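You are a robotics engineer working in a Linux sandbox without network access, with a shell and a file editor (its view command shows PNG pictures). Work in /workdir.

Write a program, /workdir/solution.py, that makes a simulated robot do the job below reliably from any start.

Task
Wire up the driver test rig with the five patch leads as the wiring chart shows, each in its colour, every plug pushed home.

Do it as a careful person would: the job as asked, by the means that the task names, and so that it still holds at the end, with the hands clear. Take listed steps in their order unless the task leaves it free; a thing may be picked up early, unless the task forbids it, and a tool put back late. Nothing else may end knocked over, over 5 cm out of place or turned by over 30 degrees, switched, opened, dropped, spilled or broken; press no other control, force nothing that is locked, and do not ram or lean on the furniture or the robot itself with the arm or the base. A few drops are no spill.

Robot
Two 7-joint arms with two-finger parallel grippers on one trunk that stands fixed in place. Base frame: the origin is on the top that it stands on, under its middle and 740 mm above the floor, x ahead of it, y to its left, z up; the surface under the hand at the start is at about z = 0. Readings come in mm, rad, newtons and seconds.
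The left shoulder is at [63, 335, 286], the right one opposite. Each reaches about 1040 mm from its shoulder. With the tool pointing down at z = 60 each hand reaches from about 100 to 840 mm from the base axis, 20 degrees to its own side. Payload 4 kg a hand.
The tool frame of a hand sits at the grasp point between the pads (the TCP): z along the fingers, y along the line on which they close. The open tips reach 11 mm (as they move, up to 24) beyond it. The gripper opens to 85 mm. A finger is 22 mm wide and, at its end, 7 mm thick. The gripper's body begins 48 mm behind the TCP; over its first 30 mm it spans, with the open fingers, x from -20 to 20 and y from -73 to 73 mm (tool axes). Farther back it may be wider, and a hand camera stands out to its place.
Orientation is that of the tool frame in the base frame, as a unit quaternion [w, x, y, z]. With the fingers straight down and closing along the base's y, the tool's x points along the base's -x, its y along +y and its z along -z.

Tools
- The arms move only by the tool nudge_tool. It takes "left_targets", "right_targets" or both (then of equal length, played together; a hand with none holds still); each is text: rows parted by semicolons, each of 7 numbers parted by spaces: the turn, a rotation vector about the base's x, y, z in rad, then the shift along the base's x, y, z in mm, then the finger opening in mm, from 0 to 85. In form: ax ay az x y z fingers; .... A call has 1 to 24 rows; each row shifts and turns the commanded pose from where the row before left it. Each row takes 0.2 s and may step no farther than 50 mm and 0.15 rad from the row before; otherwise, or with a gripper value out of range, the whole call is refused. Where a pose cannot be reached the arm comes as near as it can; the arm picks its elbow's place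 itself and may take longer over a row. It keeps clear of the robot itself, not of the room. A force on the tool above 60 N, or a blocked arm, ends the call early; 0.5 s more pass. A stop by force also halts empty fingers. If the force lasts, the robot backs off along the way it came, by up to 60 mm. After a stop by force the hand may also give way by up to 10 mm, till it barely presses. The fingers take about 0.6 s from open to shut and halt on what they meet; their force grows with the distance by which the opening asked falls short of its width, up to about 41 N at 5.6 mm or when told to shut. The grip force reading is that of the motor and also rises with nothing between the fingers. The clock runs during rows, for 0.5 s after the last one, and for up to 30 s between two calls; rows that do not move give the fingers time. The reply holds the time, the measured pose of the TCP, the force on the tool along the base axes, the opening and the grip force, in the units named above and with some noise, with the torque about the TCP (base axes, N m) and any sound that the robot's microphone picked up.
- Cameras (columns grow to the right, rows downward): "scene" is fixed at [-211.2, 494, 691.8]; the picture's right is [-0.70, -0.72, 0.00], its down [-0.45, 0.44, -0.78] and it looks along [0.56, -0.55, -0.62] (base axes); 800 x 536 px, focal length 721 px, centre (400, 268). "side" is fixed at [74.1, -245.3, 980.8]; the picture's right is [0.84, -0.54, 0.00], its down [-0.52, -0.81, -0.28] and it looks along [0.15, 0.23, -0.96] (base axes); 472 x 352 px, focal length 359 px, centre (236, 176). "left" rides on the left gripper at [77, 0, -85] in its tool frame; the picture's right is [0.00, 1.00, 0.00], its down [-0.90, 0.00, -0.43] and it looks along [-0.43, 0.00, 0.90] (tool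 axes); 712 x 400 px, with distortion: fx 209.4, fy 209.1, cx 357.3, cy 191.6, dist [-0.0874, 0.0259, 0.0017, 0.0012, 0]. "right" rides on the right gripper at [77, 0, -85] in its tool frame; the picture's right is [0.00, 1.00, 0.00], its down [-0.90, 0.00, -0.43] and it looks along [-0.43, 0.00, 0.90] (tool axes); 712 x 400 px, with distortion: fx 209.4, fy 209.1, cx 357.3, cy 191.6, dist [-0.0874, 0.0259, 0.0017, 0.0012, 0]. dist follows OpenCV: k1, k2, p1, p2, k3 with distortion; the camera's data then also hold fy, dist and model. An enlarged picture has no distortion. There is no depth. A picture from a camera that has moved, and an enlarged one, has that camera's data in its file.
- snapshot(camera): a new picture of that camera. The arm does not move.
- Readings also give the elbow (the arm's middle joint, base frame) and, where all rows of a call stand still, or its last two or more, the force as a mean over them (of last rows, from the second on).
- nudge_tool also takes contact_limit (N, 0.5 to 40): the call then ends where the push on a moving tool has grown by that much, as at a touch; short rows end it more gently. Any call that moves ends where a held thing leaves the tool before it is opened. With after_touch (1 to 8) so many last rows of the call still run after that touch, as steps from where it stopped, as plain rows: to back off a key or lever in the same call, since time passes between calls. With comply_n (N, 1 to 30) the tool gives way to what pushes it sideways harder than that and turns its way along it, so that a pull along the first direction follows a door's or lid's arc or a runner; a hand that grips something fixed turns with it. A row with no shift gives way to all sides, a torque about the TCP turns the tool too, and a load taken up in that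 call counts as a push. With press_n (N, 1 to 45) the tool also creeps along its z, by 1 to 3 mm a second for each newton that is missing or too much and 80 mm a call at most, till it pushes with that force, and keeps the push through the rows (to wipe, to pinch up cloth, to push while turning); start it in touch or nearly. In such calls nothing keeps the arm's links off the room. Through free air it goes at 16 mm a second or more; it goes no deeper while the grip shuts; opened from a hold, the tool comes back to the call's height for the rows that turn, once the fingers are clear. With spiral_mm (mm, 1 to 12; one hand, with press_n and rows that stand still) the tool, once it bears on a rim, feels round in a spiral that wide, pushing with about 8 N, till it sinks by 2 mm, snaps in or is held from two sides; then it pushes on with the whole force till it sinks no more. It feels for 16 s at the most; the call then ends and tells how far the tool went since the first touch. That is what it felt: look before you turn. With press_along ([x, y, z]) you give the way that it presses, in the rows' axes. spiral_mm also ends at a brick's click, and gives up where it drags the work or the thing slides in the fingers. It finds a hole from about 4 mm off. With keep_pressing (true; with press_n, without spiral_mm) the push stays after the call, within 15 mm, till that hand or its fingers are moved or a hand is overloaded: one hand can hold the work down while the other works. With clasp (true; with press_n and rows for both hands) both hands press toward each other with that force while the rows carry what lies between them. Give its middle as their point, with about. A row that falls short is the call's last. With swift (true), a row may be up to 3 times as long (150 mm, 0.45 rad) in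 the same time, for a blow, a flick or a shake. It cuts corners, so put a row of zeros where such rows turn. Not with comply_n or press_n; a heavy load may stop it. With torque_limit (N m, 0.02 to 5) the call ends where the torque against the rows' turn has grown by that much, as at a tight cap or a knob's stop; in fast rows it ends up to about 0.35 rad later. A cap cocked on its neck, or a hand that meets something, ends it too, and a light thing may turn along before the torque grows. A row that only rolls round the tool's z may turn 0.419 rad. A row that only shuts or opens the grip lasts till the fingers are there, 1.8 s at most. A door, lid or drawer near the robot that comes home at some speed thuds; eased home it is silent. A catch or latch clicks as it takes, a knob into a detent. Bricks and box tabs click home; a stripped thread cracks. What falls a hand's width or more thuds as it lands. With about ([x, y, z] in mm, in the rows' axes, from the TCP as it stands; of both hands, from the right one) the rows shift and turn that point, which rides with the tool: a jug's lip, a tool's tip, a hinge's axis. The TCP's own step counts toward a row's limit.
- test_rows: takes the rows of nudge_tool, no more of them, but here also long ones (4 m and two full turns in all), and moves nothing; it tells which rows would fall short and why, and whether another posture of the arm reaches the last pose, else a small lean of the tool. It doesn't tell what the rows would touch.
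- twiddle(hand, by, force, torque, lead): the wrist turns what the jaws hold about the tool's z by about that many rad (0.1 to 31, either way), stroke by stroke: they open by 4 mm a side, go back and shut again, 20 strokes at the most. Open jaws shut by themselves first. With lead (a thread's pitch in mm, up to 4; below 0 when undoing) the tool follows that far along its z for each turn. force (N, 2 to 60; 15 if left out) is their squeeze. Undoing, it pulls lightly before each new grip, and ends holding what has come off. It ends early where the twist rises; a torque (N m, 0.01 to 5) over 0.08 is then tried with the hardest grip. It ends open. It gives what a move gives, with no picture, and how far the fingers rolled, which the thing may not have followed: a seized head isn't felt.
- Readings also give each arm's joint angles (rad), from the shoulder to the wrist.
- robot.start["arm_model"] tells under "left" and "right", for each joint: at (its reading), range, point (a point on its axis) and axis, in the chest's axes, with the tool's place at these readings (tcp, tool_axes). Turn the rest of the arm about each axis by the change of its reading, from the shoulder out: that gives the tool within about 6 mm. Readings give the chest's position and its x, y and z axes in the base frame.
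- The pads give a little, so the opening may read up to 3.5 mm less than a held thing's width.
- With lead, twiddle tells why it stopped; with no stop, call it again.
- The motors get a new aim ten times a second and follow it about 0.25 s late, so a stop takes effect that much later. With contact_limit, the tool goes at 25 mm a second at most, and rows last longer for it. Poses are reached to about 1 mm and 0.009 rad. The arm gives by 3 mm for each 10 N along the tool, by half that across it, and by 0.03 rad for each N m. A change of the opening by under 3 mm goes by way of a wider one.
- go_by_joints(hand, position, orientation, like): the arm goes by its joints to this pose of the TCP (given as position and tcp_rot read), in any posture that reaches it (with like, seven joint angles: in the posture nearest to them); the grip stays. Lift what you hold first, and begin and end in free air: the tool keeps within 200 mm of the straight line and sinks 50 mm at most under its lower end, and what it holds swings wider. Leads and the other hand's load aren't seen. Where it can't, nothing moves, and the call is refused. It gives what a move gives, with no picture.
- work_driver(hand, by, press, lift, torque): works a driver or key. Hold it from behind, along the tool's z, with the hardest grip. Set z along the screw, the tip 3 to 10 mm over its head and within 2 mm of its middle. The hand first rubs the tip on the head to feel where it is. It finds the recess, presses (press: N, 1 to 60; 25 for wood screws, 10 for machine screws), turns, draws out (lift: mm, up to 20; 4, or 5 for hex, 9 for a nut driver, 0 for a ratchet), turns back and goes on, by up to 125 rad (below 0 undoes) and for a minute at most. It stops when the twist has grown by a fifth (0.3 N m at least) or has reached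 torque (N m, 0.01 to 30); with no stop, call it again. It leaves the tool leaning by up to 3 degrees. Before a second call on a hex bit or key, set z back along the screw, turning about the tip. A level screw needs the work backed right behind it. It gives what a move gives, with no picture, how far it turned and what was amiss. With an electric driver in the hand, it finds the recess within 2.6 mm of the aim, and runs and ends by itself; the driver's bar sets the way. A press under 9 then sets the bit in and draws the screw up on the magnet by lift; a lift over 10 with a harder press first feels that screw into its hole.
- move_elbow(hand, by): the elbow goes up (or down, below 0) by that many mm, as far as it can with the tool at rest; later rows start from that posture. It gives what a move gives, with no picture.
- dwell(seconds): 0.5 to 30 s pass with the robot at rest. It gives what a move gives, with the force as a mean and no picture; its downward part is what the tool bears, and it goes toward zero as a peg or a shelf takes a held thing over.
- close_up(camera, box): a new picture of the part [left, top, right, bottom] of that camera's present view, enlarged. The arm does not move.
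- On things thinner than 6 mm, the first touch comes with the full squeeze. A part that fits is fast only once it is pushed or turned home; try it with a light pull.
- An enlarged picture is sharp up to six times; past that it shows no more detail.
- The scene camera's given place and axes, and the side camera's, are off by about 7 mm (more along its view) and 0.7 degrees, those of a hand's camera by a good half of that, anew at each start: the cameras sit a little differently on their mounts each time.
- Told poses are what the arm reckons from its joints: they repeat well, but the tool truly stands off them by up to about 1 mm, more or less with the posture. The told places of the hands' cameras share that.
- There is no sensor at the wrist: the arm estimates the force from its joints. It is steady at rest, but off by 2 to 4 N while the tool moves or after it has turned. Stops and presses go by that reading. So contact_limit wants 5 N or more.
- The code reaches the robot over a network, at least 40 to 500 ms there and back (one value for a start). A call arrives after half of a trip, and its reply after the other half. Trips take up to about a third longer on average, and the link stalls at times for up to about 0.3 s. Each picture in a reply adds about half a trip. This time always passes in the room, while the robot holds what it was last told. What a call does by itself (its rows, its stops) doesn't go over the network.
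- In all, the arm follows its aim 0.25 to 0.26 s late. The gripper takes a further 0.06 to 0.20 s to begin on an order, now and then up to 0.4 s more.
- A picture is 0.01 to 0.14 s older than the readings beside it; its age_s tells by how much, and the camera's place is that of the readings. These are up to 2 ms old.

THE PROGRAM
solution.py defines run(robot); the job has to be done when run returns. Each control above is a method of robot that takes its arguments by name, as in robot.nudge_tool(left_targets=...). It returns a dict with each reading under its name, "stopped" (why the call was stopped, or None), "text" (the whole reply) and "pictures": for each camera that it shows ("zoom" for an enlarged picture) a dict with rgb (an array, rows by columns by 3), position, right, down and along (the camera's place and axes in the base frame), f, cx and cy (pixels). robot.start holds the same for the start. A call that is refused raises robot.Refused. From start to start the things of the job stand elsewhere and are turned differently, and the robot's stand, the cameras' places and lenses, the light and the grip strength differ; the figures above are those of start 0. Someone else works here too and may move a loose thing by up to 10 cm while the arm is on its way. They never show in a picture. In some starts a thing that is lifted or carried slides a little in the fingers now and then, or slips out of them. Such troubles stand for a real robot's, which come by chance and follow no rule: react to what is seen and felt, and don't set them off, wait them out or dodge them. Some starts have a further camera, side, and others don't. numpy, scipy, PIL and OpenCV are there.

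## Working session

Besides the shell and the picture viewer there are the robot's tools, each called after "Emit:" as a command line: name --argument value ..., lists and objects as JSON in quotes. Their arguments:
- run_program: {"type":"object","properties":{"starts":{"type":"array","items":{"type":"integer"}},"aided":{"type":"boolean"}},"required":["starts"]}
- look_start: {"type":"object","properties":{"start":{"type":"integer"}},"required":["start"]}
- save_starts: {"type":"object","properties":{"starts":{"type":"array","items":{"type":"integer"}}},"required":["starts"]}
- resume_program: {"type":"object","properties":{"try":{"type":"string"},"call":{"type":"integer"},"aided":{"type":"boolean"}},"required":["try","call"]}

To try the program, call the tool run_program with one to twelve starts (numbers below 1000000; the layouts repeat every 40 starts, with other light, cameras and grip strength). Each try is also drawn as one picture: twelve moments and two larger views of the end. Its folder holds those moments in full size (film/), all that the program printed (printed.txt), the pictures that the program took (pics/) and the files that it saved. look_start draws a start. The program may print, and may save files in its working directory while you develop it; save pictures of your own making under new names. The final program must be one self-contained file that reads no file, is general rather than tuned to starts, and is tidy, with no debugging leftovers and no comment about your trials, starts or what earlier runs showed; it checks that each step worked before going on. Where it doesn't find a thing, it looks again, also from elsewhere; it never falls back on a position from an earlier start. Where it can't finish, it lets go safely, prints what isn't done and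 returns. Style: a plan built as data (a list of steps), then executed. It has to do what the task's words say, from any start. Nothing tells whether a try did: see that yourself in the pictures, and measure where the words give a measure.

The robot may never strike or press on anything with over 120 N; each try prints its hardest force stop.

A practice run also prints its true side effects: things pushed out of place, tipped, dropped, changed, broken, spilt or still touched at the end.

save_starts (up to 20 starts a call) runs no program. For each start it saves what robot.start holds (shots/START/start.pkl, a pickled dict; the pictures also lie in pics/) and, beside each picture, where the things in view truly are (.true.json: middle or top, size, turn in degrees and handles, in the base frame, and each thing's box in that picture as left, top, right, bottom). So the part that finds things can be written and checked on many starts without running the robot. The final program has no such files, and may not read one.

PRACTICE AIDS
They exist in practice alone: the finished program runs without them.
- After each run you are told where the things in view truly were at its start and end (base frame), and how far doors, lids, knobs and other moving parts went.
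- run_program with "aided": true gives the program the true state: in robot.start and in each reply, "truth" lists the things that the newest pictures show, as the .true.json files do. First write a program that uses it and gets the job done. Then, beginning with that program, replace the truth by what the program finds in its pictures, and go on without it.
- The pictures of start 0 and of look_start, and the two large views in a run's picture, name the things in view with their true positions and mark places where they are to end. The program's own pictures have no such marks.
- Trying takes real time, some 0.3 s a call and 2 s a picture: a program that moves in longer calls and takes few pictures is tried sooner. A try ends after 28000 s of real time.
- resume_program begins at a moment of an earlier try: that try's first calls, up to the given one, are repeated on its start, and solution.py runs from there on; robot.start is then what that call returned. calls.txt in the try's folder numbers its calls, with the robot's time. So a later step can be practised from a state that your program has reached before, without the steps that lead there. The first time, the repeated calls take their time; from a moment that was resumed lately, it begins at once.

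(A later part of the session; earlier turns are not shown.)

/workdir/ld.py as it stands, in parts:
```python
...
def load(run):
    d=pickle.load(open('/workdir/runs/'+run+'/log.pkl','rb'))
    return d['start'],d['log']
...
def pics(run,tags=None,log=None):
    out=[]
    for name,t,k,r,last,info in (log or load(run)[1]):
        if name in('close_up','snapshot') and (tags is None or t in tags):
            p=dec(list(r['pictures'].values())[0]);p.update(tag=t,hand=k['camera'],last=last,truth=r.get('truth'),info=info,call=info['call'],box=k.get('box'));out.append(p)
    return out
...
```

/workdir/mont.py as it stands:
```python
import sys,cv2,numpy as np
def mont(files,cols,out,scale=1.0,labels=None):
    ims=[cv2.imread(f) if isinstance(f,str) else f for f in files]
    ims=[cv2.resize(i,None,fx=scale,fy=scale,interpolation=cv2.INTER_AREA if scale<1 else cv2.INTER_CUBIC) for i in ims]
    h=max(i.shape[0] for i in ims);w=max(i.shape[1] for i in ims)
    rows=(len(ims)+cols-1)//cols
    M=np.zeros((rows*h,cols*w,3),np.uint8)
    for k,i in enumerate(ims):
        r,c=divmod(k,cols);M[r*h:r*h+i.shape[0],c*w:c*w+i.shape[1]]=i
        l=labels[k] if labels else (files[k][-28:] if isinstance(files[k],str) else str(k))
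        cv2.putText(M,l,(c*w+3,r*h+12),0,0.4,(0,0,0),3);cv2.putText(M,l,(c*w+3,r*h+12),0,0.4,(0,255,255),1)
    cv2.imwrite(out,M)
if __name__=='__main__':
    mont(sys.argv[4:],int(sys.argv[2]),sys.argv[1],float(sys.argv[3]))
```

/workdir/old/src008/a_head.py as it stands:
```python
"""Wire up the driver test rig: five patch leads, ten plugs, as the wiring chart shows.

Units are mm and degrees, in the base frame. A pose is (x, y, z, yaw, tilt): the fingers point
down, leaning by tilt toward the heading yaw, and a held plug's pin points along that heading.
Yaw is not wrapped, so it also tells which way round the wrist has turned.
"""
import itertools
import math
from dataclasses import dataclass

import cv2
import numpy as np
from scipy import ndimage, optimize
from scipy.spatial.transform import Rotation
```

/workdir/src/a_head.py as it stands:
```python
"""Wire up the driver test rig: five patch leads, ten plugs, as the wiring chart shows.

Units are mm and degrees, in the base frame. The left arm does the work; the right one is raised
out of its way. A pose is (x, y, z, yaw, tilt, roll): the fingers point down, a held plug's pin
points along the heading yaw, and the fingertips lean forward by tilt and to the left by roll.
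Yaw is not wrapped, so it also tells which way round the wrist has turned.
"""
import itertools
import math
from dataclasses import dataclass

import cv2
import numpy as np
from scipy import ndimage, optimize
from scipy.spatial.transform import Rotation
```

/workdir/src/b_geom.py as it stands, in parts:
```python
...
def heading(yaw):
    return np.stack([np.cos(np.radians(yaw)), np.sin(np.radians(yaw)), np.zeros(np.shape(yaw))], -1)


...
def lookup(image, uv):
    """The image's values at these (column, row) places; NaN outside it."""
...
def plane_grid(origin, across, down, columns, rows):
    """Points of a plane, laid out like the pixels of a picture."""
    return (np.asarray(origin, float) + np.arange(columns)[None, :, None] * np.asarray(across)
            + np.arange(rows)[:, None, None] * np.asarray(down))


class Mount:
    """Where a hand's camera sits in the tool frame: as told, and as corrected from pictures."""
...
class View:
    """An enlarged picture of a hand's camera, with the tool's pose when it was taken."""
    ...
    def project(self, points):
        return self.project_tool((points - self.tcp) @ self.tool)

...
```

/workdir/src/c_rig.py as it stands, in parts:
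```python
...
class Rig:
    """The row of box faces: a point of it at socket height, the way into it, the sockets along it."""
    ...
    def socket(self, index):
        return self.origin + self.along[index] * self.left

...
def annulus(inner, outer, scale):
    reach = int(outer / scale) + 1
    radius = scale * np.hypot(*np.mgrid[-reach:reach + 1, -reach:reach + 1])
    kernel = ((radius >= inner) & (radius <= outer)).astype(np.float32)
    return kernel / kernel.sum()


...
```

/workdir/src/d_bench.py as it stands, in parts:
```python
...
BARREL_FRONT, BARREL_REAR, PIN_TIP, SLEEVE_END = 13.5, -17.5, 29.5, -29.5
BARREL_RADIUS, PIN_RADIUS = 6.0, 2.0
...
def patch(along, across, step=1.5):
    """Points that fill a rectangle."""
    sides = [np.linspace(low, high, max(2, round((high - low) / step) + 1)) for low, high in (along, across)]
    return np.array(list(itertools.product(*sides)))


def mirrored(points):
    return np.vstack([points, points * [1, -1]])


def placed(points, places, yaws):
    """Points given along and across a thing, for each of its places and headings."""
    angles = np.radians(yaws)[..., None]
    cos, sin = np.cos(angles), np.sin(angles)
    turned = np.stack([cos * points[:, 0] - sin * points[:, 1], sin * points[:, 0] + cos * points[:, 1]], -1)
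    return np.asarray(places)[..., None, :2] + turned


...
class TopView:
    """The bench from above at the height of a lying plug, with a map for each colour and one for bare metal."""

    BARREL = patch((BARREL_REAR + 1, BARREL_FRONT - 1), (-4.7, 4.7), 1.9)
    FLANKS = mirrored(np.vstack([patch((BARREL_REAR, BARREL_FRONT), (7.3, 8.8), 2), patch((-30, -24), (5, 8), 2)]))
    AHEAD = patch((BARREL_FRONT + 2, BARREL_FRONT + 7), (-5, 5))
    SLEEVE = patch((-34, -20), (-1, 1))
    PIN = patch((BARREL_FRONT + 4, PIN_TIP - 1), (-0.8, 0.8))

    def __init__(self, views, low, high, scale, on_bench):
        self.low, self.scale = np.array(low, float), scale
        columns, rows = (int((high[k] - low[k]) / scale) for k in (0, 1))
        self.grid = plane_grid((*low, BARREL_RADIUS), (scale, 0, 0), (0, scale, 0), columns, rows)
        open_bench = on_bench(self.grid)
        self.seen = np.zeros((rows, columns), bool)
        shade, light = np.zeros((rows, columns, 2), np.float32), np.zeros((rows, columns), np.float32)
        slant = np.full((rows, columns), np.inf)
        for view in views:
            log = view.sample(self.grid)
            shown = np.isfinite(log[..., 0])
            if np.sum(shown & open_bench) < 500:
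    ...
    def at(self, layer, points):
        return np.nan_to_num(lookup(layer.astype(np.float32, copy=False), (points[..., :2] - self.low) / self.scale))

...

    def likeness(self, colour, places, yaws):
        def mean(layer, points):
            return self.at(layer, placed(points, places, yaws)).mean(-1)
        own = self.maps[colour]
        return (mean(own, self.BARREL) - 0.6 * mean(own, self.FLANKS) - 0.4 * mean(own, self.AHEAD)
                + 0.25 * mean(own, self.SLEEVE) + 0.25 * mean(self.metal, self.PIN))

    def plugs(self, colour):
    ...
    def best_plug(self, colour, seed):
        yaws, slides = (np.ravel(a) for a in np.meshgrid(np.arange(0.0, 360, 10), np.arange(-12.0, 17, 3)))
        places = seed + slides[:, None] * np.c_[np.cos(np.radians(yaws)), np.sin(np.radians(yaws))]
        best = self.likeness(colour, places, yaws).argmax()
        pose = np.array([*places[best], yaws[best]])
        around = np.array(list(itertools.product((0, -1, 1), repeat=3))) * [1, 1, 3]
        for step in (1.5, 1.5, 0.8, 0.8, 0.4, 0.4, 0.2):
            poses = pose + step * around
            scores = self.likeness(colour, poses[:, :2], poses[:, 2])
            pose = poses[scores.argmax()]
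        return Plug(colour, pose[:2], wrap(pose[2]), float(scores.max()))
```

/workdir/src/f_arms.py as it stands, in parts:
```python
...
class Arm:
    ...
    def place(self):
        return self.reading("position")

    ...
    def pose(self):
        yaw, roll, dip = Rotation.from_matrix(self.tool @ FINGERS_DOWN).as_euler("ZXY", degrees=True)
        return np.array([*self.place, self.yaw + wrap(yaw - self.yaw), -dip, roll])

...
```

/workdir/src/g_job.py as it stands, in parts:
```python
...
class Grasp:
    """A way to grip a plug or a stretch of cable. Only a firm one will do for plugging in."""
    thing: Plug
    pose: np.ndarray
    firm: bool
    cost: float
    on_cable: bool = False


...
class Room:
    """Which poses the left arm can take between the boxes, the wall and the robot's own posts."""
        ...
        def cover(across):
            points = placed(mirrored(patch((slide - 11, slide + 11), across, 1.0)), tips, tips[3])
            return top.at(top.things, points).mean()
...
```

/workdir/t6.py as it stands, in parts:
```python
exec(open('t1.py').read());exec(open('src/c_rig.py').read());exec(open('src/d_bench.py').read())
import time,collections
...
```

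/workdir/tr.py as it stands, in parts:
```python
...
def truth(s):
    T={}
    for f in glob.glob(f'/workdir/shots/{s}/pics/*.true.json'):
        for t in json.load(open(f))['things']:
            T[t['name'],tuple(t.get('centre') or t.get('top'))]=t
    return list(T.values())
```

```bash
cd /workdir && cat src/c_rig.py && cat build.py rdn.py ov.py ld.py tr.py t7.py
```

```text
# ---------------------------------------------------------------- the fingers, the sockets and the chart

SOCKET_COUNT = 10
DISC_RADIUS = 9.0
RING_RADIUS = 2.7


@dataclass
class Rig:
    """The row of box faces: a point of it at socket height, the way into it, the sockets along it."""
    origin: np.ndarray
    yaw: float
    along: np.ndarray = None

    @property
    def inward(self):
        return heading(self.yaw)

    @property
    def left(self):
        return heading(self.yaw + 90)

    def socket(self, index):
        return self.origin + self.along[index] * self.left

    def point(self, before, along, z=0.0):
        """The place that far before the faces and that far along the row."""
        before, along = np.asarray(before)[..., None], np.asarray(along)[..., None]
        return self.origin * [1, 1, 0] - before * self.inward + along * self.left + z * UP

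    def local(self, points):
        """How far points lie before the faces and along the row."""
        offset = np.asarray(points)[..., :2] - self.origin[:2]
        return -offset @ self.inward[:2], offset @ self.left[:2]


class FingerOutline:
    """The edges of the two open fingers against a bright ground: they show where the camera sits."""

    def __init__(self, view, gap):
        y = gap / 2
        edges = [((10, y + 2, 8.6), (10, y + 5.5, 8.6), 6), ((5, y, 11), (-5, y, 11), 10), ((-11, y, 3), (-11, y, -22), 14)]
        one = np.vstack([np.linspace(*edge) for edge in edges])
        self.view, self.points = view, np.vstack([one, one * [1, -1, 1]])
        bright = cv2.GaussianBlur(view.rgb.max(2), (0, 0), 0.8)
        level = 0.45 * np.percentile(bright, 15) + 0.45 * np.percentile(bright, 75)
        dark = cv2.morphologyEx((bright < level).astype(np.uint8), cv2.MORPH_OPEN, np.ones((5, 5), np.uint8)) > 0
        signed = np.where(dark, 0.5 - ndimage.distance_transform_edt(dark), ndimage.distance_transform_edt(~dark) - 0.5)
        self.distance = cv2.GaussianBlur(signed.astype(np.float32), (0, 0), 1.0)

    def misfit(self, shift=0.0):
        uv = self.view.project_tool(self.points - shift)
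        return ndimage.map_coordinates(self.distance, [uv[..., 1], uv[..., 0]], order=1, cval=20.0)

    def place_camera(self):
        shifts = np.array(list(itertools.product(np.arange(-14.0, 14.1), repeat=3)))
        best = shifts[np.minimum(np.abs(self.misfit(shifts[:, None])), 5.0).mean(1).argmin()]
        self.view.mount.shift = self.view.mount.shift + optimize.least_squares(self.misfit, best, loss="cauchy").x
        return np.median(np.abs(self.misfit())) < 1.5


def annulus(inner, outer, scale):
    reach = int(outer / scale) + 1
    radius = scale * np.hypot(*np.mgrid[-reach:reach + 1, -reach:reach + 1])
    kernel = ((radius >= inner) & (radius <= outer)).astype(np.float32)
    return kernel / kernel.sum()


def face_picture(view, rig, along, height, scale):
    """The plane of the faces between two places along the row, seen from straight before it."""
    corner = rig.origin + along[1] * rig.left + height * UP
    grid = plane_grid(corner, -scale * rig.left, -scale * UP, int((along[1] - along[0]) / scale), int(2 * height / scale))
    return view.sample(grid), grid


def find_driver(views):
    """A first idea of the rig, from the foot of the orange driver box."""
    scale = 2.0
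    grid = plane_grid((250, -330, 0), (0, scale, 0), (scale, 0, 0), 330, 140)
    found = np.zeros(grid.shape[:2], bool)
    for view in views:
        red, green, blue = np.moveaxis(np.nan_to_num(view.sample(grid)), -1, 0)
        found |= (red - green > 0.3) & (green - blue > 0.25) & (red - green < 1.1)
    found = ndimage.binary_opening(found, np.ones((4, 12)))
    labels, count = ndimage.label(ndimage.binary_closing(np.pad(found, 20), np.ones((1, 30)))[20:-20, 20:-20])
    for label in sorted(range(1, count + 1), key=lambda label: -np.sum(labels == label)):
        points = grid[labels == label]
        front = np.percentile(points[:, 0], 3)
        low, high = np.percentile(points[points[:, 0] < front + 14, 1], [1, 99])
        if 165 < high - low < 250:
            return Rig(np.array([front, (low + high) / 2 + 65, 36.0]), 0.0)
    return None


def disc_centre(view, rig, guess):
    """The middle of a socket's disc in the picture, from a circle fitted to its rim."""
    angles = np.linspace(0, 2 * np.pi, 48, endpoint=False)
    spokes = np.cos(angles)[:, None] * rig.left + np.sin(angles)[:, None] * UP
    radii = np.arange(5.5, 12.6, 0.2)
    for _ in range(2):
        profile = view.sample(guess + spokes[:, None] * radii[:, None])
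        step = np.nan_to_num(np.linalg.norm(np.exp(profile[:, 4:] / 2) - np.exp(profile[:, :-4] / 2), axis=2)) ** 3
        rim = (step * radii[2:-2]).sum(1) / (step.sum(1) + 1e-9)
        terms = np.c_[np.cos(angles), np.sin(angles), np.ones(48), np.cos(2 * angles)]
        fit = optimize.least_squares(lambda x: terms @ x - rim, [0, 0, DISC_RADIUS, 0], loss="cauchy", f_scale=0.2)
        guess = guess + fit.x[0] * rig.left + fit.x[1] * UP
    good = np.median(np.abs(fit.fun)) < 0.25 and abs(fit.x[2] - DISC_RADIUS) < 1.2
    return view.project(guess) if good else None


def find_discs(view, rig):
    """Where the picture shows sockets: an even disc of the right size on an even face of another colour."""
    scale = 0.5
    picture, grid = face_picture(view, rig, (-340, 340), 32, scale)
    seen = np.isfinite(picture[..., 0])
    picture = np.nan_to_num(picture)
    means, spread = [], 0.0
    for kernel in (annulus(4.5, 7.5, scale), annulus(10.5, 12.5, scale)):
        means.append(cv2.filter2D(picture, -1, kernel))
        spread = spread + np.maximum(cv2.filter2D(picture ** 2, -1, kernel) - means[-1] ** 2, 0).sum(2)
    score = np.linalg.norm(means[0] - means[1], axis=2) / np.sqrt(spread + 0.01)
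    score[ndimage.minimum_filter(seen, 49, mode="constant") == 0] = 0
    peaks = (score > 1.5) & (score == ndimage.maximum_filter(score, 61))
    return [uv for uv in (disc_centre(view, rig, place) for place in grid[peaks]) if uv is not None]


def measure_rig(views, rough, outline):
    """Fit the rig and the camera's mount to the sockets seen from several places, and to the fingers."""
    seen = [(view, uv) for view in views for uv in find_discs(view, rough)]
    if len(seen) < SOCKET_COUNT:
        return None
    places = np.array([view.on_plane(uv, rough.origin, rough.inward) for view, uv in seen])
    keep = np.flatnonzero(np.abs(places[:, 2] - np.median(places[:, 2])) < 14)
    along = rough.local(places)[1]
    keep = keep[np.argsort(-along[keep])]
    groups = np.split(keep, np.flatnonzero(-np.diff(along[keep]) > 20) + 1)
    if len(groups) != SOCKET_COUNT:
        return None
    mount = views[0].mount

    def rig_of(x):
        return Rig(rough.point(x[6], 0.0, x[7]), rough.yaw + x[8], x[9:])

    def misfit(x):
        mount.shift, mount.turn, rig = x[:3], np.radians(x[3:6]), rig_of(x)
        sockets = [seen[i][0].project(rig.socket(k)) - seen[i][1] for k, group in enumerate(groups) for i in group]
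        return np.concatenate([np.ravel(sockets), outline.misfit(), x[3:6] / 0.3])

    first = np.r_[mount.shift, np.degrees(mount.turn), 0, rough.origin[2], 0, [along[g].mean() for g in groups]]
    best = optimize.least_squares(misfit, first, loss="soft_l1").x
    errors = misfit(best)[:2 * len(keep)]
    rig = rig_of(best)
    middle = (rig.along[0] + rig.along[-1]) / 2
    good = np.percentile(np.abs(errors), 90) < 3.0 and np.all(np.abs(np.diff(rig.along) + 65) < 35)
    return Rig(rig.origin + middle * rig.left, rig.yaw, rig.along - middle) if good else None


def read_chart(view):
    """The colours of the chart's ten dots, in the order of the sockets from the left."""
    smooth = cv2.GaussianBlur(view.rgb, (0, 0), 1.0)
    pale = (smooth.min(2) > 0.7 * smooth.max(2)) & (smooth.min(2) > np.percentile(smooth.min(2), 60))
    hue, strength, value = np.moveaxis(cv2.cvtColor(smooth / np.median(smooth[pale], 0), cv2.COLOR_RGB2HSV), -1, 0)
    vivid = (strength > 0.4) & (value > 0.3)
    masks = {"red": vivid & ((hue < 13) | (hue > 335)), "yellow": vivid & (hue > 39) & (hue < 75),
             "green": vivid & (hue > 95) & (hue < 170), "blue": vivid & (hue > 200) & (hue < 250),
             "black": (strength < 0.4) & (value < 0.42)}
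    for width in (9, 7, 11):
        dots = []
        for colour, mask in masks.items():
            round_only = cv2.morphologyEx(mask.astype(np.uint8), cv2.MORPH_OPEN,
                                          cv2.getStructuringElement(cv2.MORPH_ELLIPSE, (width, width)))
            _, _, boxes, middles = cv2.connectedComponentsWithStats(round_only)
            dots += [(*middle, colour) for box, middle in zip(boxes, middles) if max(box[2:4]) < 2.8 * width]
        for one, other in itertools.combinations([dot for dot in dots if dot[2] != "black"], 2):
            if abs(one[0] - other[0]) > 150:
                slope = (other[1] - one[1]) / (other[0] - one[0])
                row = [dot for dot in dots if abs(dot[1] - one[1] - slope * (dot[0] - one[0])) < 5]
                colours = [dot[2] for dot in sorted(row, reverse=True)]
                if sorted(colours) == sorted(2 * list(masks)):
                    return colours
    return None

import glob,sys,re
final=len(sys.argv)>1 and sys.argv[1]=='final'
s=''.join(open(f).read() for f in sorted(glob.glob('/workdir/src/*.py')) if not(final and 'z_dbg' in f))
if final: s=''.join(l for l in s.splitlines(True) if '# DBG' not in l)
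open(sys.argv[2] if len(sys.argv)>2 else '/workdir/solution.py','w').write(s)
compile(s,'s','exec')
import sys,re
for d in sys.argv[1:]:
    print('==',d)
    prev=None
    for l in open('/workdir/runs/'+d+'/notes.txt'):
        l=l.rstrip()
        l=re.sub(r'stopped in row (\d+) \((\w+) hand\): the force on the tool changed.*',r'TOUCH\1',l)
        l=re.sub(r'stopped in row (\d+) \((\w+) hand\): the force on the tool passed its limit at (\d+) N.*',r'FORCE\3',l)
        l=re.sub(r'; the commanded pose.*','',l)
        print(l[:200])
import sys
from ld import *
from mont import mont
exec(open('src/a_head.py').read()+open('src/b_geom.py').read())
def rect(ps,mount,cy,scale=2.0,xr=(60,480),yr=(-480,400)):
    g=plane_grid((xr[1],cy+yr[1],6),(0,-scale,0),(-scale,0,0),int((yr[1]-yr[0])/scale),int((xr[1]-xr[0])/scale))
    out=np.zeros(g.shape,np.float32);best=np.full(g.shape[:2],1e9)
    for p in ps:
        v=View(p,mount);uv=v.project(g);im=lookup(v.rgb,uv);ok=np.isfinite(im[...,0]);d=abs(uv[...,0]-356);u=ok&(d<best);out[u]=im[u];best[u]=d[u]
    return np.ascontiguousarray(np.clip(out*1.15,0,255).astype(np.uint8)[...,::-1])
if __name__=='__main__':
    run=sys.argv[1];st,L=load(run);P=pics(run,['over'],L)
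    cy=next((e[5]['rig']['origin'][1] for e in L if 'rig' in e[5]),0)
    G=[P[i:i+2] for i in range(0,len(P),2)]
    sel=[int(a) for a in sys.argv[3:]]
    if sel: G=[min(G,key=lambda g:abs(g[1]['call']-c)) for c in sel]
    sc=float(sys.argv[2])
    mont([rect(g,Mount(st,g[0]['hand']),cy,sc) for g in G],max(1,int(1800*sc/880)),'tmp/a.png',1.0,[str(g[1]['call']) for g in G])
import pickle,numpy as np,glob,cv2
def load(run):
    d=pickle.load(open('/workdir/runs/'+run+'/log.pkl','rb'))
    return d['start'],d['log']
def dec(p):
    p=dict(p)
    if p['rgb'].ndim<3: p['rgb']=cv2.imdecode(p['rgb'],1)
    return p
def pics(run,tags=None,log=None):
    out=[]
    for name,t,k,r,last,info in (log or load(run)[1]):
        if name in('close_up','snapshot') and (tags is None or t in tags):
            p=dec(list(r['pictures'].values())[0]);p.update(tag=t,hand=k['camera'],last=last,truth=r.get('truth'),info=info,call=info['call'],box=k.get('box'));out.append(p)
    return out
def bgr(p): return np.ascontiguousarray(p['rgb'][...,::-1])
import json,glob,numpy as np
def truth(s):
    T={}
    for f in glob.glob(f'/workdir/shots/{s}/pics/*.true.json'):
        for t in json.load(open(f))['things']:
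            T[t['name'],tuple(t.get('centre') or t.get('top'))]=t
    return list(T.values())
import time,pickle
exec(open('solution.py').read())
from tr import truth
class R: pass
for s in range(40):
    r=R();r.start=pickle.load(open(f'shots/{s}/start.pkl','rb'))
    T=truth(s);ch=[t for t in T if t['name']=='wiring chart'][0]['centre']
    fx=435.5 if ch[0]>620 else 385.5
    cy=min((-87,-37,13,63,113),key=lambda c:abs(c-23-ch[1]-12))
    job=Job(r);job.rig=Rig(np.array([fx,cy,36.]),0.,np.array([268,216,138,86,11,-38,-92,-141,-216,-268.]));job.room=Room(job.arm,job.rig)
    out=[]
    for c in COLOURS:
        G=[]
        for t in T:
            if t['name']==c+' banana plug':
                yaw=(t['yaw']+90)%180
                G+=list(job.room.grasps(Plug(c,np.array(t['centre'][:2]),yaw,1)))
        g=min(G,key=lambda g:g.cost,default=None)
        if g is None: out.append(c+' NONE')
        elif g.cost>0: out.append('%s %s %s'%(c,g.pose.round(0),g.firm))
    h=Hold(np.array([-37.4,0,22.3]),3.)
    rolls=[job.aim_pose(h,i,14)[5] for i in range(10)]
    ok=[job.room.allows(job.aim_pose(h,i,14)) and job.room.allows(job.aim_pose(h,i,-10)) for i in range(10)]
    print(s,fx,cy,out,[int(x) for x in rolls] if any(rolls) and s in(1,6,14,22) else '', '' if all(ok) else ok)
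```

```bash
cd /workdir && python3 rdn.py 010_start14 | cut -c1-220; ls runs shots | head -80; ls runs/010_start14
```

```text
== 010_start14
15 t25 survey [384.9 112.2 36.1] [-4.9 4. 3.6] [-0.1 -0.1 0.1]
21 t34 above {'red': set(), 'yellow': set(), 'blue': set(), 'green': set(), 'black': set()}
21 t34 order [black green blue red yellow]
25 t38 choose black [(black [324.9 -75.1] 86.7 1.28) (black [282.6 -73. ] 86.7 1.27)]
30 t50 grasp (black [325.1 -73.3] 86.7 1.02) [321.6 -79.8 28. 86.7 3. -8. ] 20 cost 2.11 gap 11.2 [-0.4 -0.8 0.2 -0.2 -0.1 -0.3]
30 t50 landing 5 [165.2 11.6] -160.4 cost 0.79
38 t64 enter 5 rise 0 roll 0.00 depth 6.56 [-4.2 -0.5 1.3]
39 t67 push 14 depth 17.4 [-11.5 1.8 4.3] snap False
40 t68 eased 17.4 [-1.2 1.3 -0.5]
46 t76 choose black [(black [127.5 38.1] 144.9 1.22)]
52 t90 grasp (black [127.4 39.1] 144.5 1.23) [135.2 33.5 25.8 144.5 3. 0. ] 24 cost 0.06 gap 11.2 [-1.1 -0.3 -0.1 0.1 0.3 0.3]
59 t103 enter 3 rise 0 roll 0.00 depth 7.82 [-2.6 2.4 5.2]
60 t106 push 14 depth 18.2 [-12.7 -0.1 6.9] snap False
61 t107 eased 18.2 [2.4 1.4 0. ]
65 t115 posture [ 0.4 0.2 -0.6 1.7 0.1 1.3 2.1]
68 t117 choose green [(green [275.7 19.3] 83.9 1.47) (green [233.9 22.1] 85.5 1.46)]
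73 t128 grasp (green [277.4 21.1] 84.5 1.49) [276.4 11.5 25.8 84.5 3. 0. ] 32 cost 1.57 gap 11.2 [-0. 0. 0.2 -0. 0.2 0.2]
73 t128 landing 9 [ 185.5 -108.4] 163.3 cost 0.00
81 t144 enter 9 rise 0 roll 0.00 depth 7.55 [ 1.1 -0.1 -1.4]
82 t146 push 14 depth 16.4 [-9.1 2.5 5.1] snap False
83 t148 eased 16.4 [-2. 0.8 2.5]
89 t155 choose green [(green [ 164. -139.] 127.3 1.43)]
94 t168 grasp (green [ 164.2 -137.4] 126.7 1.50) [ 170. -145.1 25.8 126.7 3. 0. ] 24 cost 0.00 gap 11.2 [ 0.5 0.2 -0.1 0. -0.1 -0.2]
100 t180 enter 7 rise 0 roll 0.00 depth 7.56 [-2.6 0.9 0.9]
101 t182 push 14 depth 16.8 [-13.2 2.3 3.5] snap False
102 t184 eased 16.7 [ 0. 1.2 -0.4]
106 t191 posture [ 0.3 0.3 -0.7 1.7 0.1 1.3 2.1]
109 t194 choose blue [(blue [260.5 294.2] 98.2 1.38) (blue [302.2 299.7] 98.2 1.37)]
114 t206 grasp (blue [304.6 299.7] 98.2 1.49) [306.2 288.1 27.1 98.2 12. 0. ] 24 cost 0.00 gap 11.2 [-0.1 0.2 -0.5 0.4 -0.1 -0.1]
114 t206 landing 8 [145.4 -48.5] 164.4 cost 0.01
122 t222 enter 8 rise 0 roll 0.00 depth 7.32 [-2.4 1.1 1.8]
123 t224 push 14 depth 16.8 [-13.2 5.5 5. ] snap False
124 t226 eased 16.8 [-1.5 2.7 -0.2]
130 t233 choose blue [(blue [144.4 -67.7] 137.3 1.41)]
136 t247 grasp (blue [144.7 -66.4] 136.1 1.48) [151.6 -73.1 25.8 136.1 3. 0. ] 32 cost 0.62 gap 11.6 [ 0.3 -0.3 0.2 -0. 0.1 -0.1]
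143 t260 enter 6 rise 0 roll 0.00 depth 8.00 [-3.4 0. 2. ]
144 t262 push 14 depth 16.6 [-11.9 2.3 3.5] snap False
145 t264 eased 16.5 [-1.2 0.1 -0.8]
149 t271 posture [ 0.2 0.3 -0.8 1.7 0.1 1.3 2.1]
152 t274 choose red [(red [169. 370.7] 104.5 1.37) (red [210. 380.8] 104.5 1.35)]
157 t286 grasp (red [211. 382.1] 106.7 1.28) [220.1 363. 29.3 106.7 36. 8. ] 20 cost 0.07 gap 11.2 [-0. -0.3 0.7 0.2 0. 0.4]
157 t286 landing 0 [145.4 -48.5] -125.0 cost 1.74
161 t294 put down [169.7 -43.1 29.1 106.7 36. 0. ]
168 t311 choose red [(red [138.8 -41.2] 93.3 1.42) (red [165.3 -26.9] 112.7 1.38)]
173 t323 grasp (red [139.5 -39.6] 93.3 1.50) [140.1 -49.2 25.8 93.3 3. 0. ] 32 cost 0.98 gap 11.2 [-0.4 -0.2 -0.5 0. -0.1 0.1]
runs:
003_start0
004_start0
005_start0
006_start0
006_start1
006_start14
006_start6
007_start1
007_start14
007_start18
007_start22
007_start24
007_start30
007_start32
007_start36
007_start6
007_start8
008_start0
008_start1
008_start14
008_start22
008_start24
008_start6
009_start0
009_start1
009_start14
009_start22
009_start24
009_start6
010_start0
010_start14

shots:
0
1
10
11
12
13
14
15
16
17
18
19
2
20
21
22
23
24
25
26
27
28
29
3
30
31
32
33
34
35
36
37
38
39
4
5
6
7
8
9
calls.txt
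film
film.png
log.pkl
notes.txt
pics
printed.txt
solution.py
```

```bash
cd /workdir && python3 ov.py 010_start14 2.0
```

```text
(no output)
```

View /workdir/tmp/a.png

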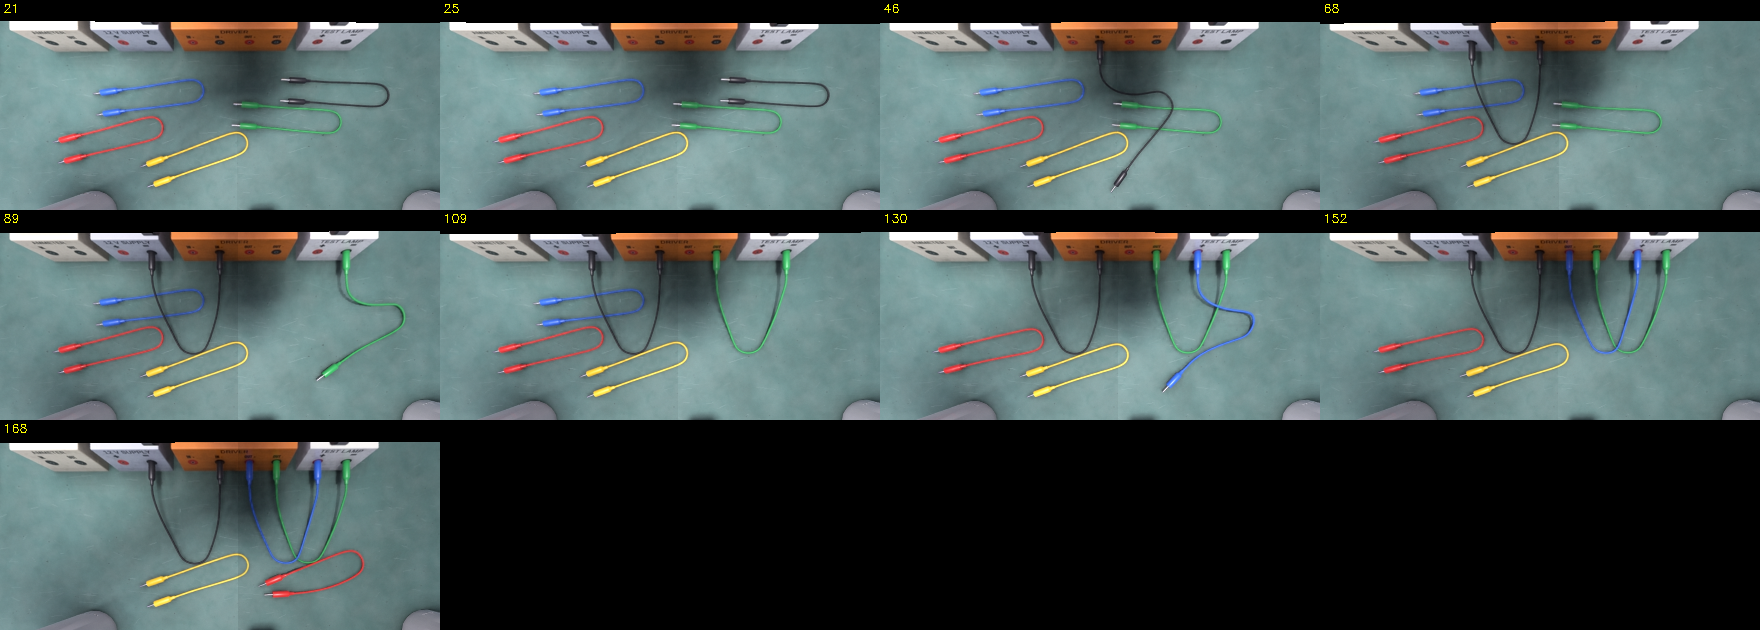

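```bash
cd /workdir && python3 - <<'E'
from tr import truth
for t in truth(0): print({k:v for k,v in t.items() if k not in('box',)})
E
grep -E "landing|choose" runs/010_start0/notes.txt | cut -c1-150
```

```text
{'name': 'red patch lead', 'centre': [314.0, 196.0, 2.0], 'corners': [[289.0, 131.0, 2.0], [319.0, 126.0, 2.0], [344.0, 280.0, 6.0], [302.0, 279.0, 6.0]], 'top_z': 6.0}
{'name': 'red banana plug', 'centre': [301.0, 308.0, 6.0], 'size': [12.0, 12.0, 59.0], 'yaw': 2.0, 'tilt': 90, 'foot_top_z': [-2.0, 13.0]}
{'name': 'red banana plug', 'centre': [343.0, 309.0, 6.0], 'size': [12.0, 12.0, 59.0], 'yaw': 2.0, 'tilt': 90, 'foot_top_z': [-2.0, 13.0]}
{'name': 'yellow patch lead', 'centre': [244.0, -91.0, 2.0], 'corners': [[219.0, -8.0, 6.0], [232.0, -160.0, 2.0], [263.0, -159.0, 2.0], [261.0, -6.0, 6.0]], 'top_z': 6.0}
{'name': 'yellow banana plug', 'centre': [217.0, 21.0, 6.0], 'size': [12.0, 12.0, 59.0], 'yaw': 3.0, 'tilt': 90, 'foot_top_z': [-2.0, 13.0]}
{'name': 'yellow banana plug', 'centre': [259.0, 23.0, 6.0], 'size': [12.0, 12.0, 59.0], 'yaw': 3.0, 'tilt': 90, 'foot_top_z': [-2.0, 13.0]}
{'name': 'black patch lead', 'centre': [195.0, -325.0, 2.0], 'corners': [[154.0, -382.0, 2.0], [183.0, -394.0, 2.0], [248.0, -255.0, 6.0], [209.0, -239.0, 6.0]], 'top_z': 6.0}
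{'name': 'black banana plug', 'centre': [220.0, -213.0, 6.0], 'size': [12.0, 12.0, 59.0], 'yaw': -23.0, 'tilt': 90, 'foot_top_z': [-2.0, 13.0]}
{'name': 'black banana plug', 'centre': [259.0, -229.0, 6.0], 'size': [12.0, 12.0, 59.0], 'yaw': -23.0, 'tilt': 90, 'foot_top_z': [-2.0, 13.0]}
{'name': 'blue patch lead', 'centre': [392.0, 24.0, 2.0], 'corners': [[351.0, 98.0, 6.0], [395.0, -48.0, 2.0], [424.0, -38.0, 2.0], [391.0, 112.0, 6.0]], 'top_z': 6.0}
{'name': 'blue banana plug', 'centre': [342.0, 126.0, 6.0], 'size': [12.0, 12.0, 59.0], 'yaw': 18.0, 'tilt': 90, 'foot_top_z': [-2.0, 13.0]}
{'name': 'blue banana plug', 'centre': [382.0, 139.0, 6.0], 'size': [12.0, 12.0, 59.0], 'yaw': 18.0, 'tilt': 90, 'foot_top_z': [-2.0, 13.0]}
{'name': 'green patch lead', 'centre': [359.0, -202.0, 2.0], 'corners': [[333.0, -267.0, 2.0], [363.0, -272.0, 2.0], [394.0, -122.0, 6.0], [352.0, -115.0, 6.0]], 'top_z': 6.0}
{'name': 'green banana plug', 'centre': [357.0, -87.0, 6.0], 'size': [12.0, 12.0, 59.0], 'yaw': -9.0, 'tilt': 90, 'foot_top_z': [-2.0, 13.0]}
{'name': 'green banana plug', 'centre': [399.0, -94.0, 6.0], 'size': [12.0, 12.0, 59.0], 'yaw': -9.0, 'tilt': 90, 'foot_top_z': [-2.0, 13.0]}
{'name': 'wiring chart', 'centre': [649.0, -11.0, 133.0], 'size': [420.0, 193.0, 265.0], 'yaw': -90.0, 'tilt': 0, 'foot_top_z': [0.0, 265.0]}
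25 t39 choose green [(green [356.9 -88.7] 80.0 1.40) (green [398.3 -95.5] 79.4 1.35)]
30 t52 landing 9 [ 175.1 -166.7] 157.9 cost 0.00
47 t84 choose green [(green [ 163.4 -179.5] -142.7 1.40)]
68 t131 choose blue [(blue [342.7 124.2] 107.3 1.39) (blue [382.8 136.8] 107.3 1.35)]
73 t145 landing 6 [155.2 -6.7] 163.1 cost 0.00
90 t177 choose blue [(blue [167.2 9.2] -150.6 1.35)]
115 t234 choose red [(red [343.4 309.6] 90.6 1.36) (red [301.4 308.5] 91.8 1.26)]
120 t248 landing 0 [275.2 93.2] -121.9 cost 1.69
137 t280 choose red [(red [266.2 140.5] -96.1 1.43)]
159 t334 choose yellow [(yellow [218.1 19.6] 92.7 1.43) (yellow [259.4 21.6] 92.7 1.43)]
164 t348 landing 4 [155.2 13.3] -177.4 cost 0.40
180 t378 choose yellow [(yellow [146.2 6.3] -141.8 1.35)]
202 t428 choose black [(black [ 219.1 -213.8] 68.2 1.27) (black [ 258.1 -230.6] 66.1 1.24)]
207 t441 landing 5 [275.2 93.2] 134.7 cost 0.00
223 t471 choose black [(black [271.1 79.8] 106.7 1.27)]
```

```bash
cd /workdir && python3 - <<'E'
import re
s=open('src/d_bench.py').read()
s=s.replace('''@dataclass
class Plug:
    colour: str
    place: np.ndarray
    yaw: float
    score: float
''','''@dataclass
class Piece:
    """A piece of a lead that the fingers can take: a "plug", a stretch of "cable", or a plug in a "socket"."""
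    kind: str
    colour: str
    place: np.ndarray
    yaw: float
    score: float = 1.0
''')
s=s.replace('''    """The bench from above at the height of a lying plug, with a map for each colour and one for bare metal."""''','''    """The bench from above, true to scale at one height, with a map for each colour and one for bare metal."""''')
s=s.replace('''    PIN = patch((BARREL_FRONT + 4, PIN_TIP - 1), (-0.8, 0.8))

    def __init__(self, views, low, high, scale, on_bench):''','''    PIN = patch((BARREL_FRONT + 4, PIN_TIP - 1), (-0.8, 0.8))
    LINE = patch((-14, 14), (-0.5, 0.5), 2)
    VERGES = mirrored(patch((-14, 14), (4.5, 12), 2.5))

    def __init__(self, views, low, high, scale, on_bench, height=BARREL_RADIUS):''')
s=s.replace("plane_grid((*low, BARREL_RADIUS)","plane_grid((*low, height)")
s=s.replace('''    def likeness(self, colour, places, yaws):
        def mean(layer, points):
            return self.at(layer, placed(points, places, yaws)).mean(-1)
        own = self.maps[colour]
        return (mean(own, self.BARREL) - 0.6 * mean(own, self.FLANKS) - 0.4 * mean(own, self.AHEAD)
                + 0.25 * mean(own, self.SLEEVE) + 0.25 * mean(self.metal, self.PIN))
''','''    def cover(self, layer, points, places, yaws):
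        """The layer's mean over a pattern of points, laid at each of these places and headings."""
        return self.at(layer, placed(points, places, yaws)).mean(-1)

    def likeness(self, colour, places, yaws):
        own = self.maps[colour]
        terms = ((1.0, own, self.BARREL), (-0.6, own, self.FLANKS), (-0.4, own, self.AHEAD),
                 (0.25, own, self.SLEEVE), (0.25, self.metal, self.PIN))
        return sum(weight * self.cover(layer, points, places, yaws) for weight, layer, points in terms)
''')
s=s.replace("return Plug(colour, pose[:2]",'return Piece("plug", colour, pose[:2]')
s=s.rstrip()+'''

    def cables(self, colour):
        """Stretches of that colour's cable that lie straight and free, the clearest first."""
        thin = cv2.filter2D(self.maps[colour], -1, annulus(0, 2, self.scale))
        places = self.grid[(thin > 0.5) & (thin == ndimage.maximum_filter(thin, int(7 / self.scale)))][:400, None, :2]
        yaws = np.arange(0.0, 180, 5)
        scores = self.cover(self.maps[colour], self.LINE, places, yaws) - 2 * self.cover(self.things, self.VERGES, places, yaws)
        pieces = [Piece("cable", colour, place[0], yaws[row.argmax()], row.max()) for place, row in zip(places, scores)]
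        return sorted((piece for piece in pieces if piece.score > 0.6), key=lambda piece: -piece.score)

    def stand_out(self, colour, socket, yaw):
        """How far the plug in a socket stands out from home, by its barrel's rear end; None if no plug shows there."""
        outs = np.arange(-6.0, 20, 0.5)
        rears = socket - (outs[:, None] + BARREL_FRONT - BARREL_REAR) * heading(yaw)
        own = self.maps[colour]
        scores = (self.cover(own, patch((0.5, 9), (-5, 5), 1), rears, yaw)
                  - self.cover(own, mirrored(patch((-9, -0.5), (4.2, 5.5), 1)), rears, yaw))
        return (outs[scores.argmax()], scores.max())  # DBG
        return outs[scores.argmax()] if scores.max() > 0.4 else None
'''
open('src/d_bench.py','w').write(s)
E
cat > t8.py <<'E'
import sys
from ld import *
from mont import mont
exec(''.join(open(f'src/{f}.py').read() for f in ('a_head','b_geom','c_rig','d_bench','f_arms','g_job')).replace('thing: Plug','thing: Piece'))
chart='red yellow red black yellow black blue green blue green'.split()
ims=[]
for run in sys.argv[1:]:
    st,L=load(run);P=pics(run,['over'],L)
    for i in range(0,len(P),2):
        inf=P[i]['info'];m=Mount(st,'left');m.shift,m.turn=inf['shift'],inf['turn']
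        rig=Rig(**inf['rig']);room=Room(None,rig)
        views=[View(p,m) for p in P[i:i+2]]
        top=TopView(views,rig.origin[:2]-(150,320),rig.origin[:2]+(0,320),0.7,room.on_bench,rig.origin[2])
        print(run,P[i+1]['call'],' '.join(('*' if k in inf['filled'] else '')+'%.1f/%.2f'%top.stand_out(chart[k],rig.socket(k),rig.yaw) for k in range(10)))
    g=top.grid[:,-100:]
    a=np.nan_to_num(np.fmax(*[lookup(v.rgb,v.project(g)) for v in views]))
    b=np.stack([top.maps['red']+top.maps['yellow']+top.maps['black'],top.maps['green']+top.maps['yellow']+top.maps['black'],top.maps['blue']+top.maps['black']],-1)[:,-100:]*255
    ims.append(np.clip(np.hstack([b,a]),0,255).astype(np.uint8).transpose(1,0,2)[::-1,::-1,::-1])
cv2.imwrite('tmp/a.png',cv2.resize(np.vstack(ims),None,fx=1.8,fy=1.8))
E
python3 t8.py 010_start0 010_start14
```

```text
010_start0 21 -6.0/0.00 -6.0/0.00 -6.0/0.00 -6.0/0.15 -6.0/0.10 -1.0/0.10 -6.0/0.00 -6.0/0.00 -6.0/0.00 -6.0/0.00
010_start0 25 -6.0/0.00 -6.0/0.00 -6.0/0.00 -6.0/0.22 -6.0/0.05 -4.0/0.18 -6.0/0.00 -6.0/0.00 -6.0/0.00 -6.0/0.00
010_start0 47 -6.0/0.00 -6.0/0.00 -6.0/0.00 -6.0/0.12 -6.0/0.05 -4.0/0.10 -6.0/0.00 -6.0/0.00 -6.0/0.00 *5.0/0.82
010_start0 68 -6.0/0.00 -6.0/0.00 -6.0/0.00 -6.0/0.12 -6.0/0.07 -4.0/0.11 -6.0/0.00 *4.0/0.85 -6.0/0.00 *5.5/0.84
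010_start0 90 -6.0/0.00 -6.0/0.00 -6.0/0.00 -6.0/0.13 -6.0/0.04 -1.5/0.10 *6.0/0.87 *4.5/0.86 -6.0/0.00 *6.5/0.82
010_start0 115 -6.0/0.00 -6.0/0.00 -6.0/0.00 -6.0/0.14 -6.0/0.04 -3.0/0.04 *6.0/0.88 *4.0/0.84 *4.5/0.68 *5.0/0.81
010_start0 137 *5.0/0.75 -6.0/0.00 -6.0/0.00 -6.0/0.14 -6.0/0.06 -3.0/0.08 *5.0/0.88 *4.5/0.86 *4.5/0.69 *5.5/0.81
010_start0 159 *5.0/0.77 -6.0/0.00 *4.0/0.85 -6.0/0.13 -6.0/0.07 -3.0/0.08 *6.0/0.89 *4.0/0.89 *5.0/0.73 *7.0/0.86
010_start0 180 *4.0/0.73 -6.0/0.00 *4.0/0.81 -6.0/0.13 *6.0/0.81 -1.5/0.05 *5.5/0.88 *4.5/0.84 *4.5/0.65 *5.5/0.80
010_start0 202 *5.0/0.70 *6.5/0.64 *4.5/0.80 -6.0/0.14 *7.0/0.80 -3.0/0.06 *6.0/0.88 *4.5/0.85 *4.5/0.69 *7.0/0.83
010_start0 223 *4.5/0.80 *5.0/0.73 *3.5/0.87 -6.0/0.18 *6.0/0.81 *5.0/0.76 *5.5/0.88 *4.5/0.89 *5.0/0.74 *6.0/0.86
010_start0 242 *4.5/0.72 *5.5/0.67 *4.5/0.81 *5.5/0.63 *5.5/0.82 *4.5/0.73 *6.0/0.87 *4.0/0.88 *4.5/0.70 *5.0/0.85
010_start14 21 -6.0/0.00 -6.0/0.00 -6.0/0.00 -6.0/0.02 -6.0/0.00 -6.0/0.02 -6.0/0.00 -6.0/0.00 -6.0/0.00 -6.0/0.00
010_start14 25 -6.0/0.00 -6.0/0.00 -6.0/0.00 -6.0/0.01 -6.0/0.00 -6.0/0.01 -6.0/0.00 -6.0/0.00 -6.0/0.00 -6.0/0.00
010_start14 46 -6.0/0.00 -6.0/0.00 -6.0/0.00 -6.0/0.02 -6.0/0.00 *8.0/0.58 -6.0/0.00 -6.0/0.00 -6.0/0.00 -6.0/0.00
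010_start14 68 -6.0/0.00 -6.0/0.00 -6.0/0.00 *2.0/0.67 -6.0/0.00 *8.0/0.58 -6.0/0.00 -6.0/0.00 -6.0/0.00 -6.0/0.00
010_start14 89 -6.0/0.00 -6.0/0.00 -6.0/0.00 *1.5/0.68 -6.0/0.00 *4.5/0.56 -6.0/0.00 -6.0/0.00 -6.0/0.00 *4.5/0.77
010_start14 109 -6.0/0.00 -6.0/0.00 -6.0/0.00 *1.5/0.66 -6.0/0.00 *7.0/0.59 -6.0/0.00 *3.5/0.92 -6.0/0.00 *4.0/0.78
010_start14 130 -6.0/0.00 -6.0/0.00 -6.0/0.00 *2.0/0.68 -6.0/0.00 *7.0/0.56 -6.0/0.00 *3.5/0.91 *5.0/0.86 *4.5/0.79
010_start14 152 -6.0/0.00 -6.0/0.00 -6.0/0.00 *2.0/0.69 -6.0/0.00 *7.0/0.51 *7.5/0.82 *3.5/0.88 *4.5/0.86 *4.0/0.84
010_start14 168 -6.0/0.00 -6.0/0.00 -6.0/0.00 *2.0/0.70 -6.0/0.00 *7.0/0.48 *7.0/0.83 *3.5/0.89 *4.5/0.86 *4.0/0.82
```

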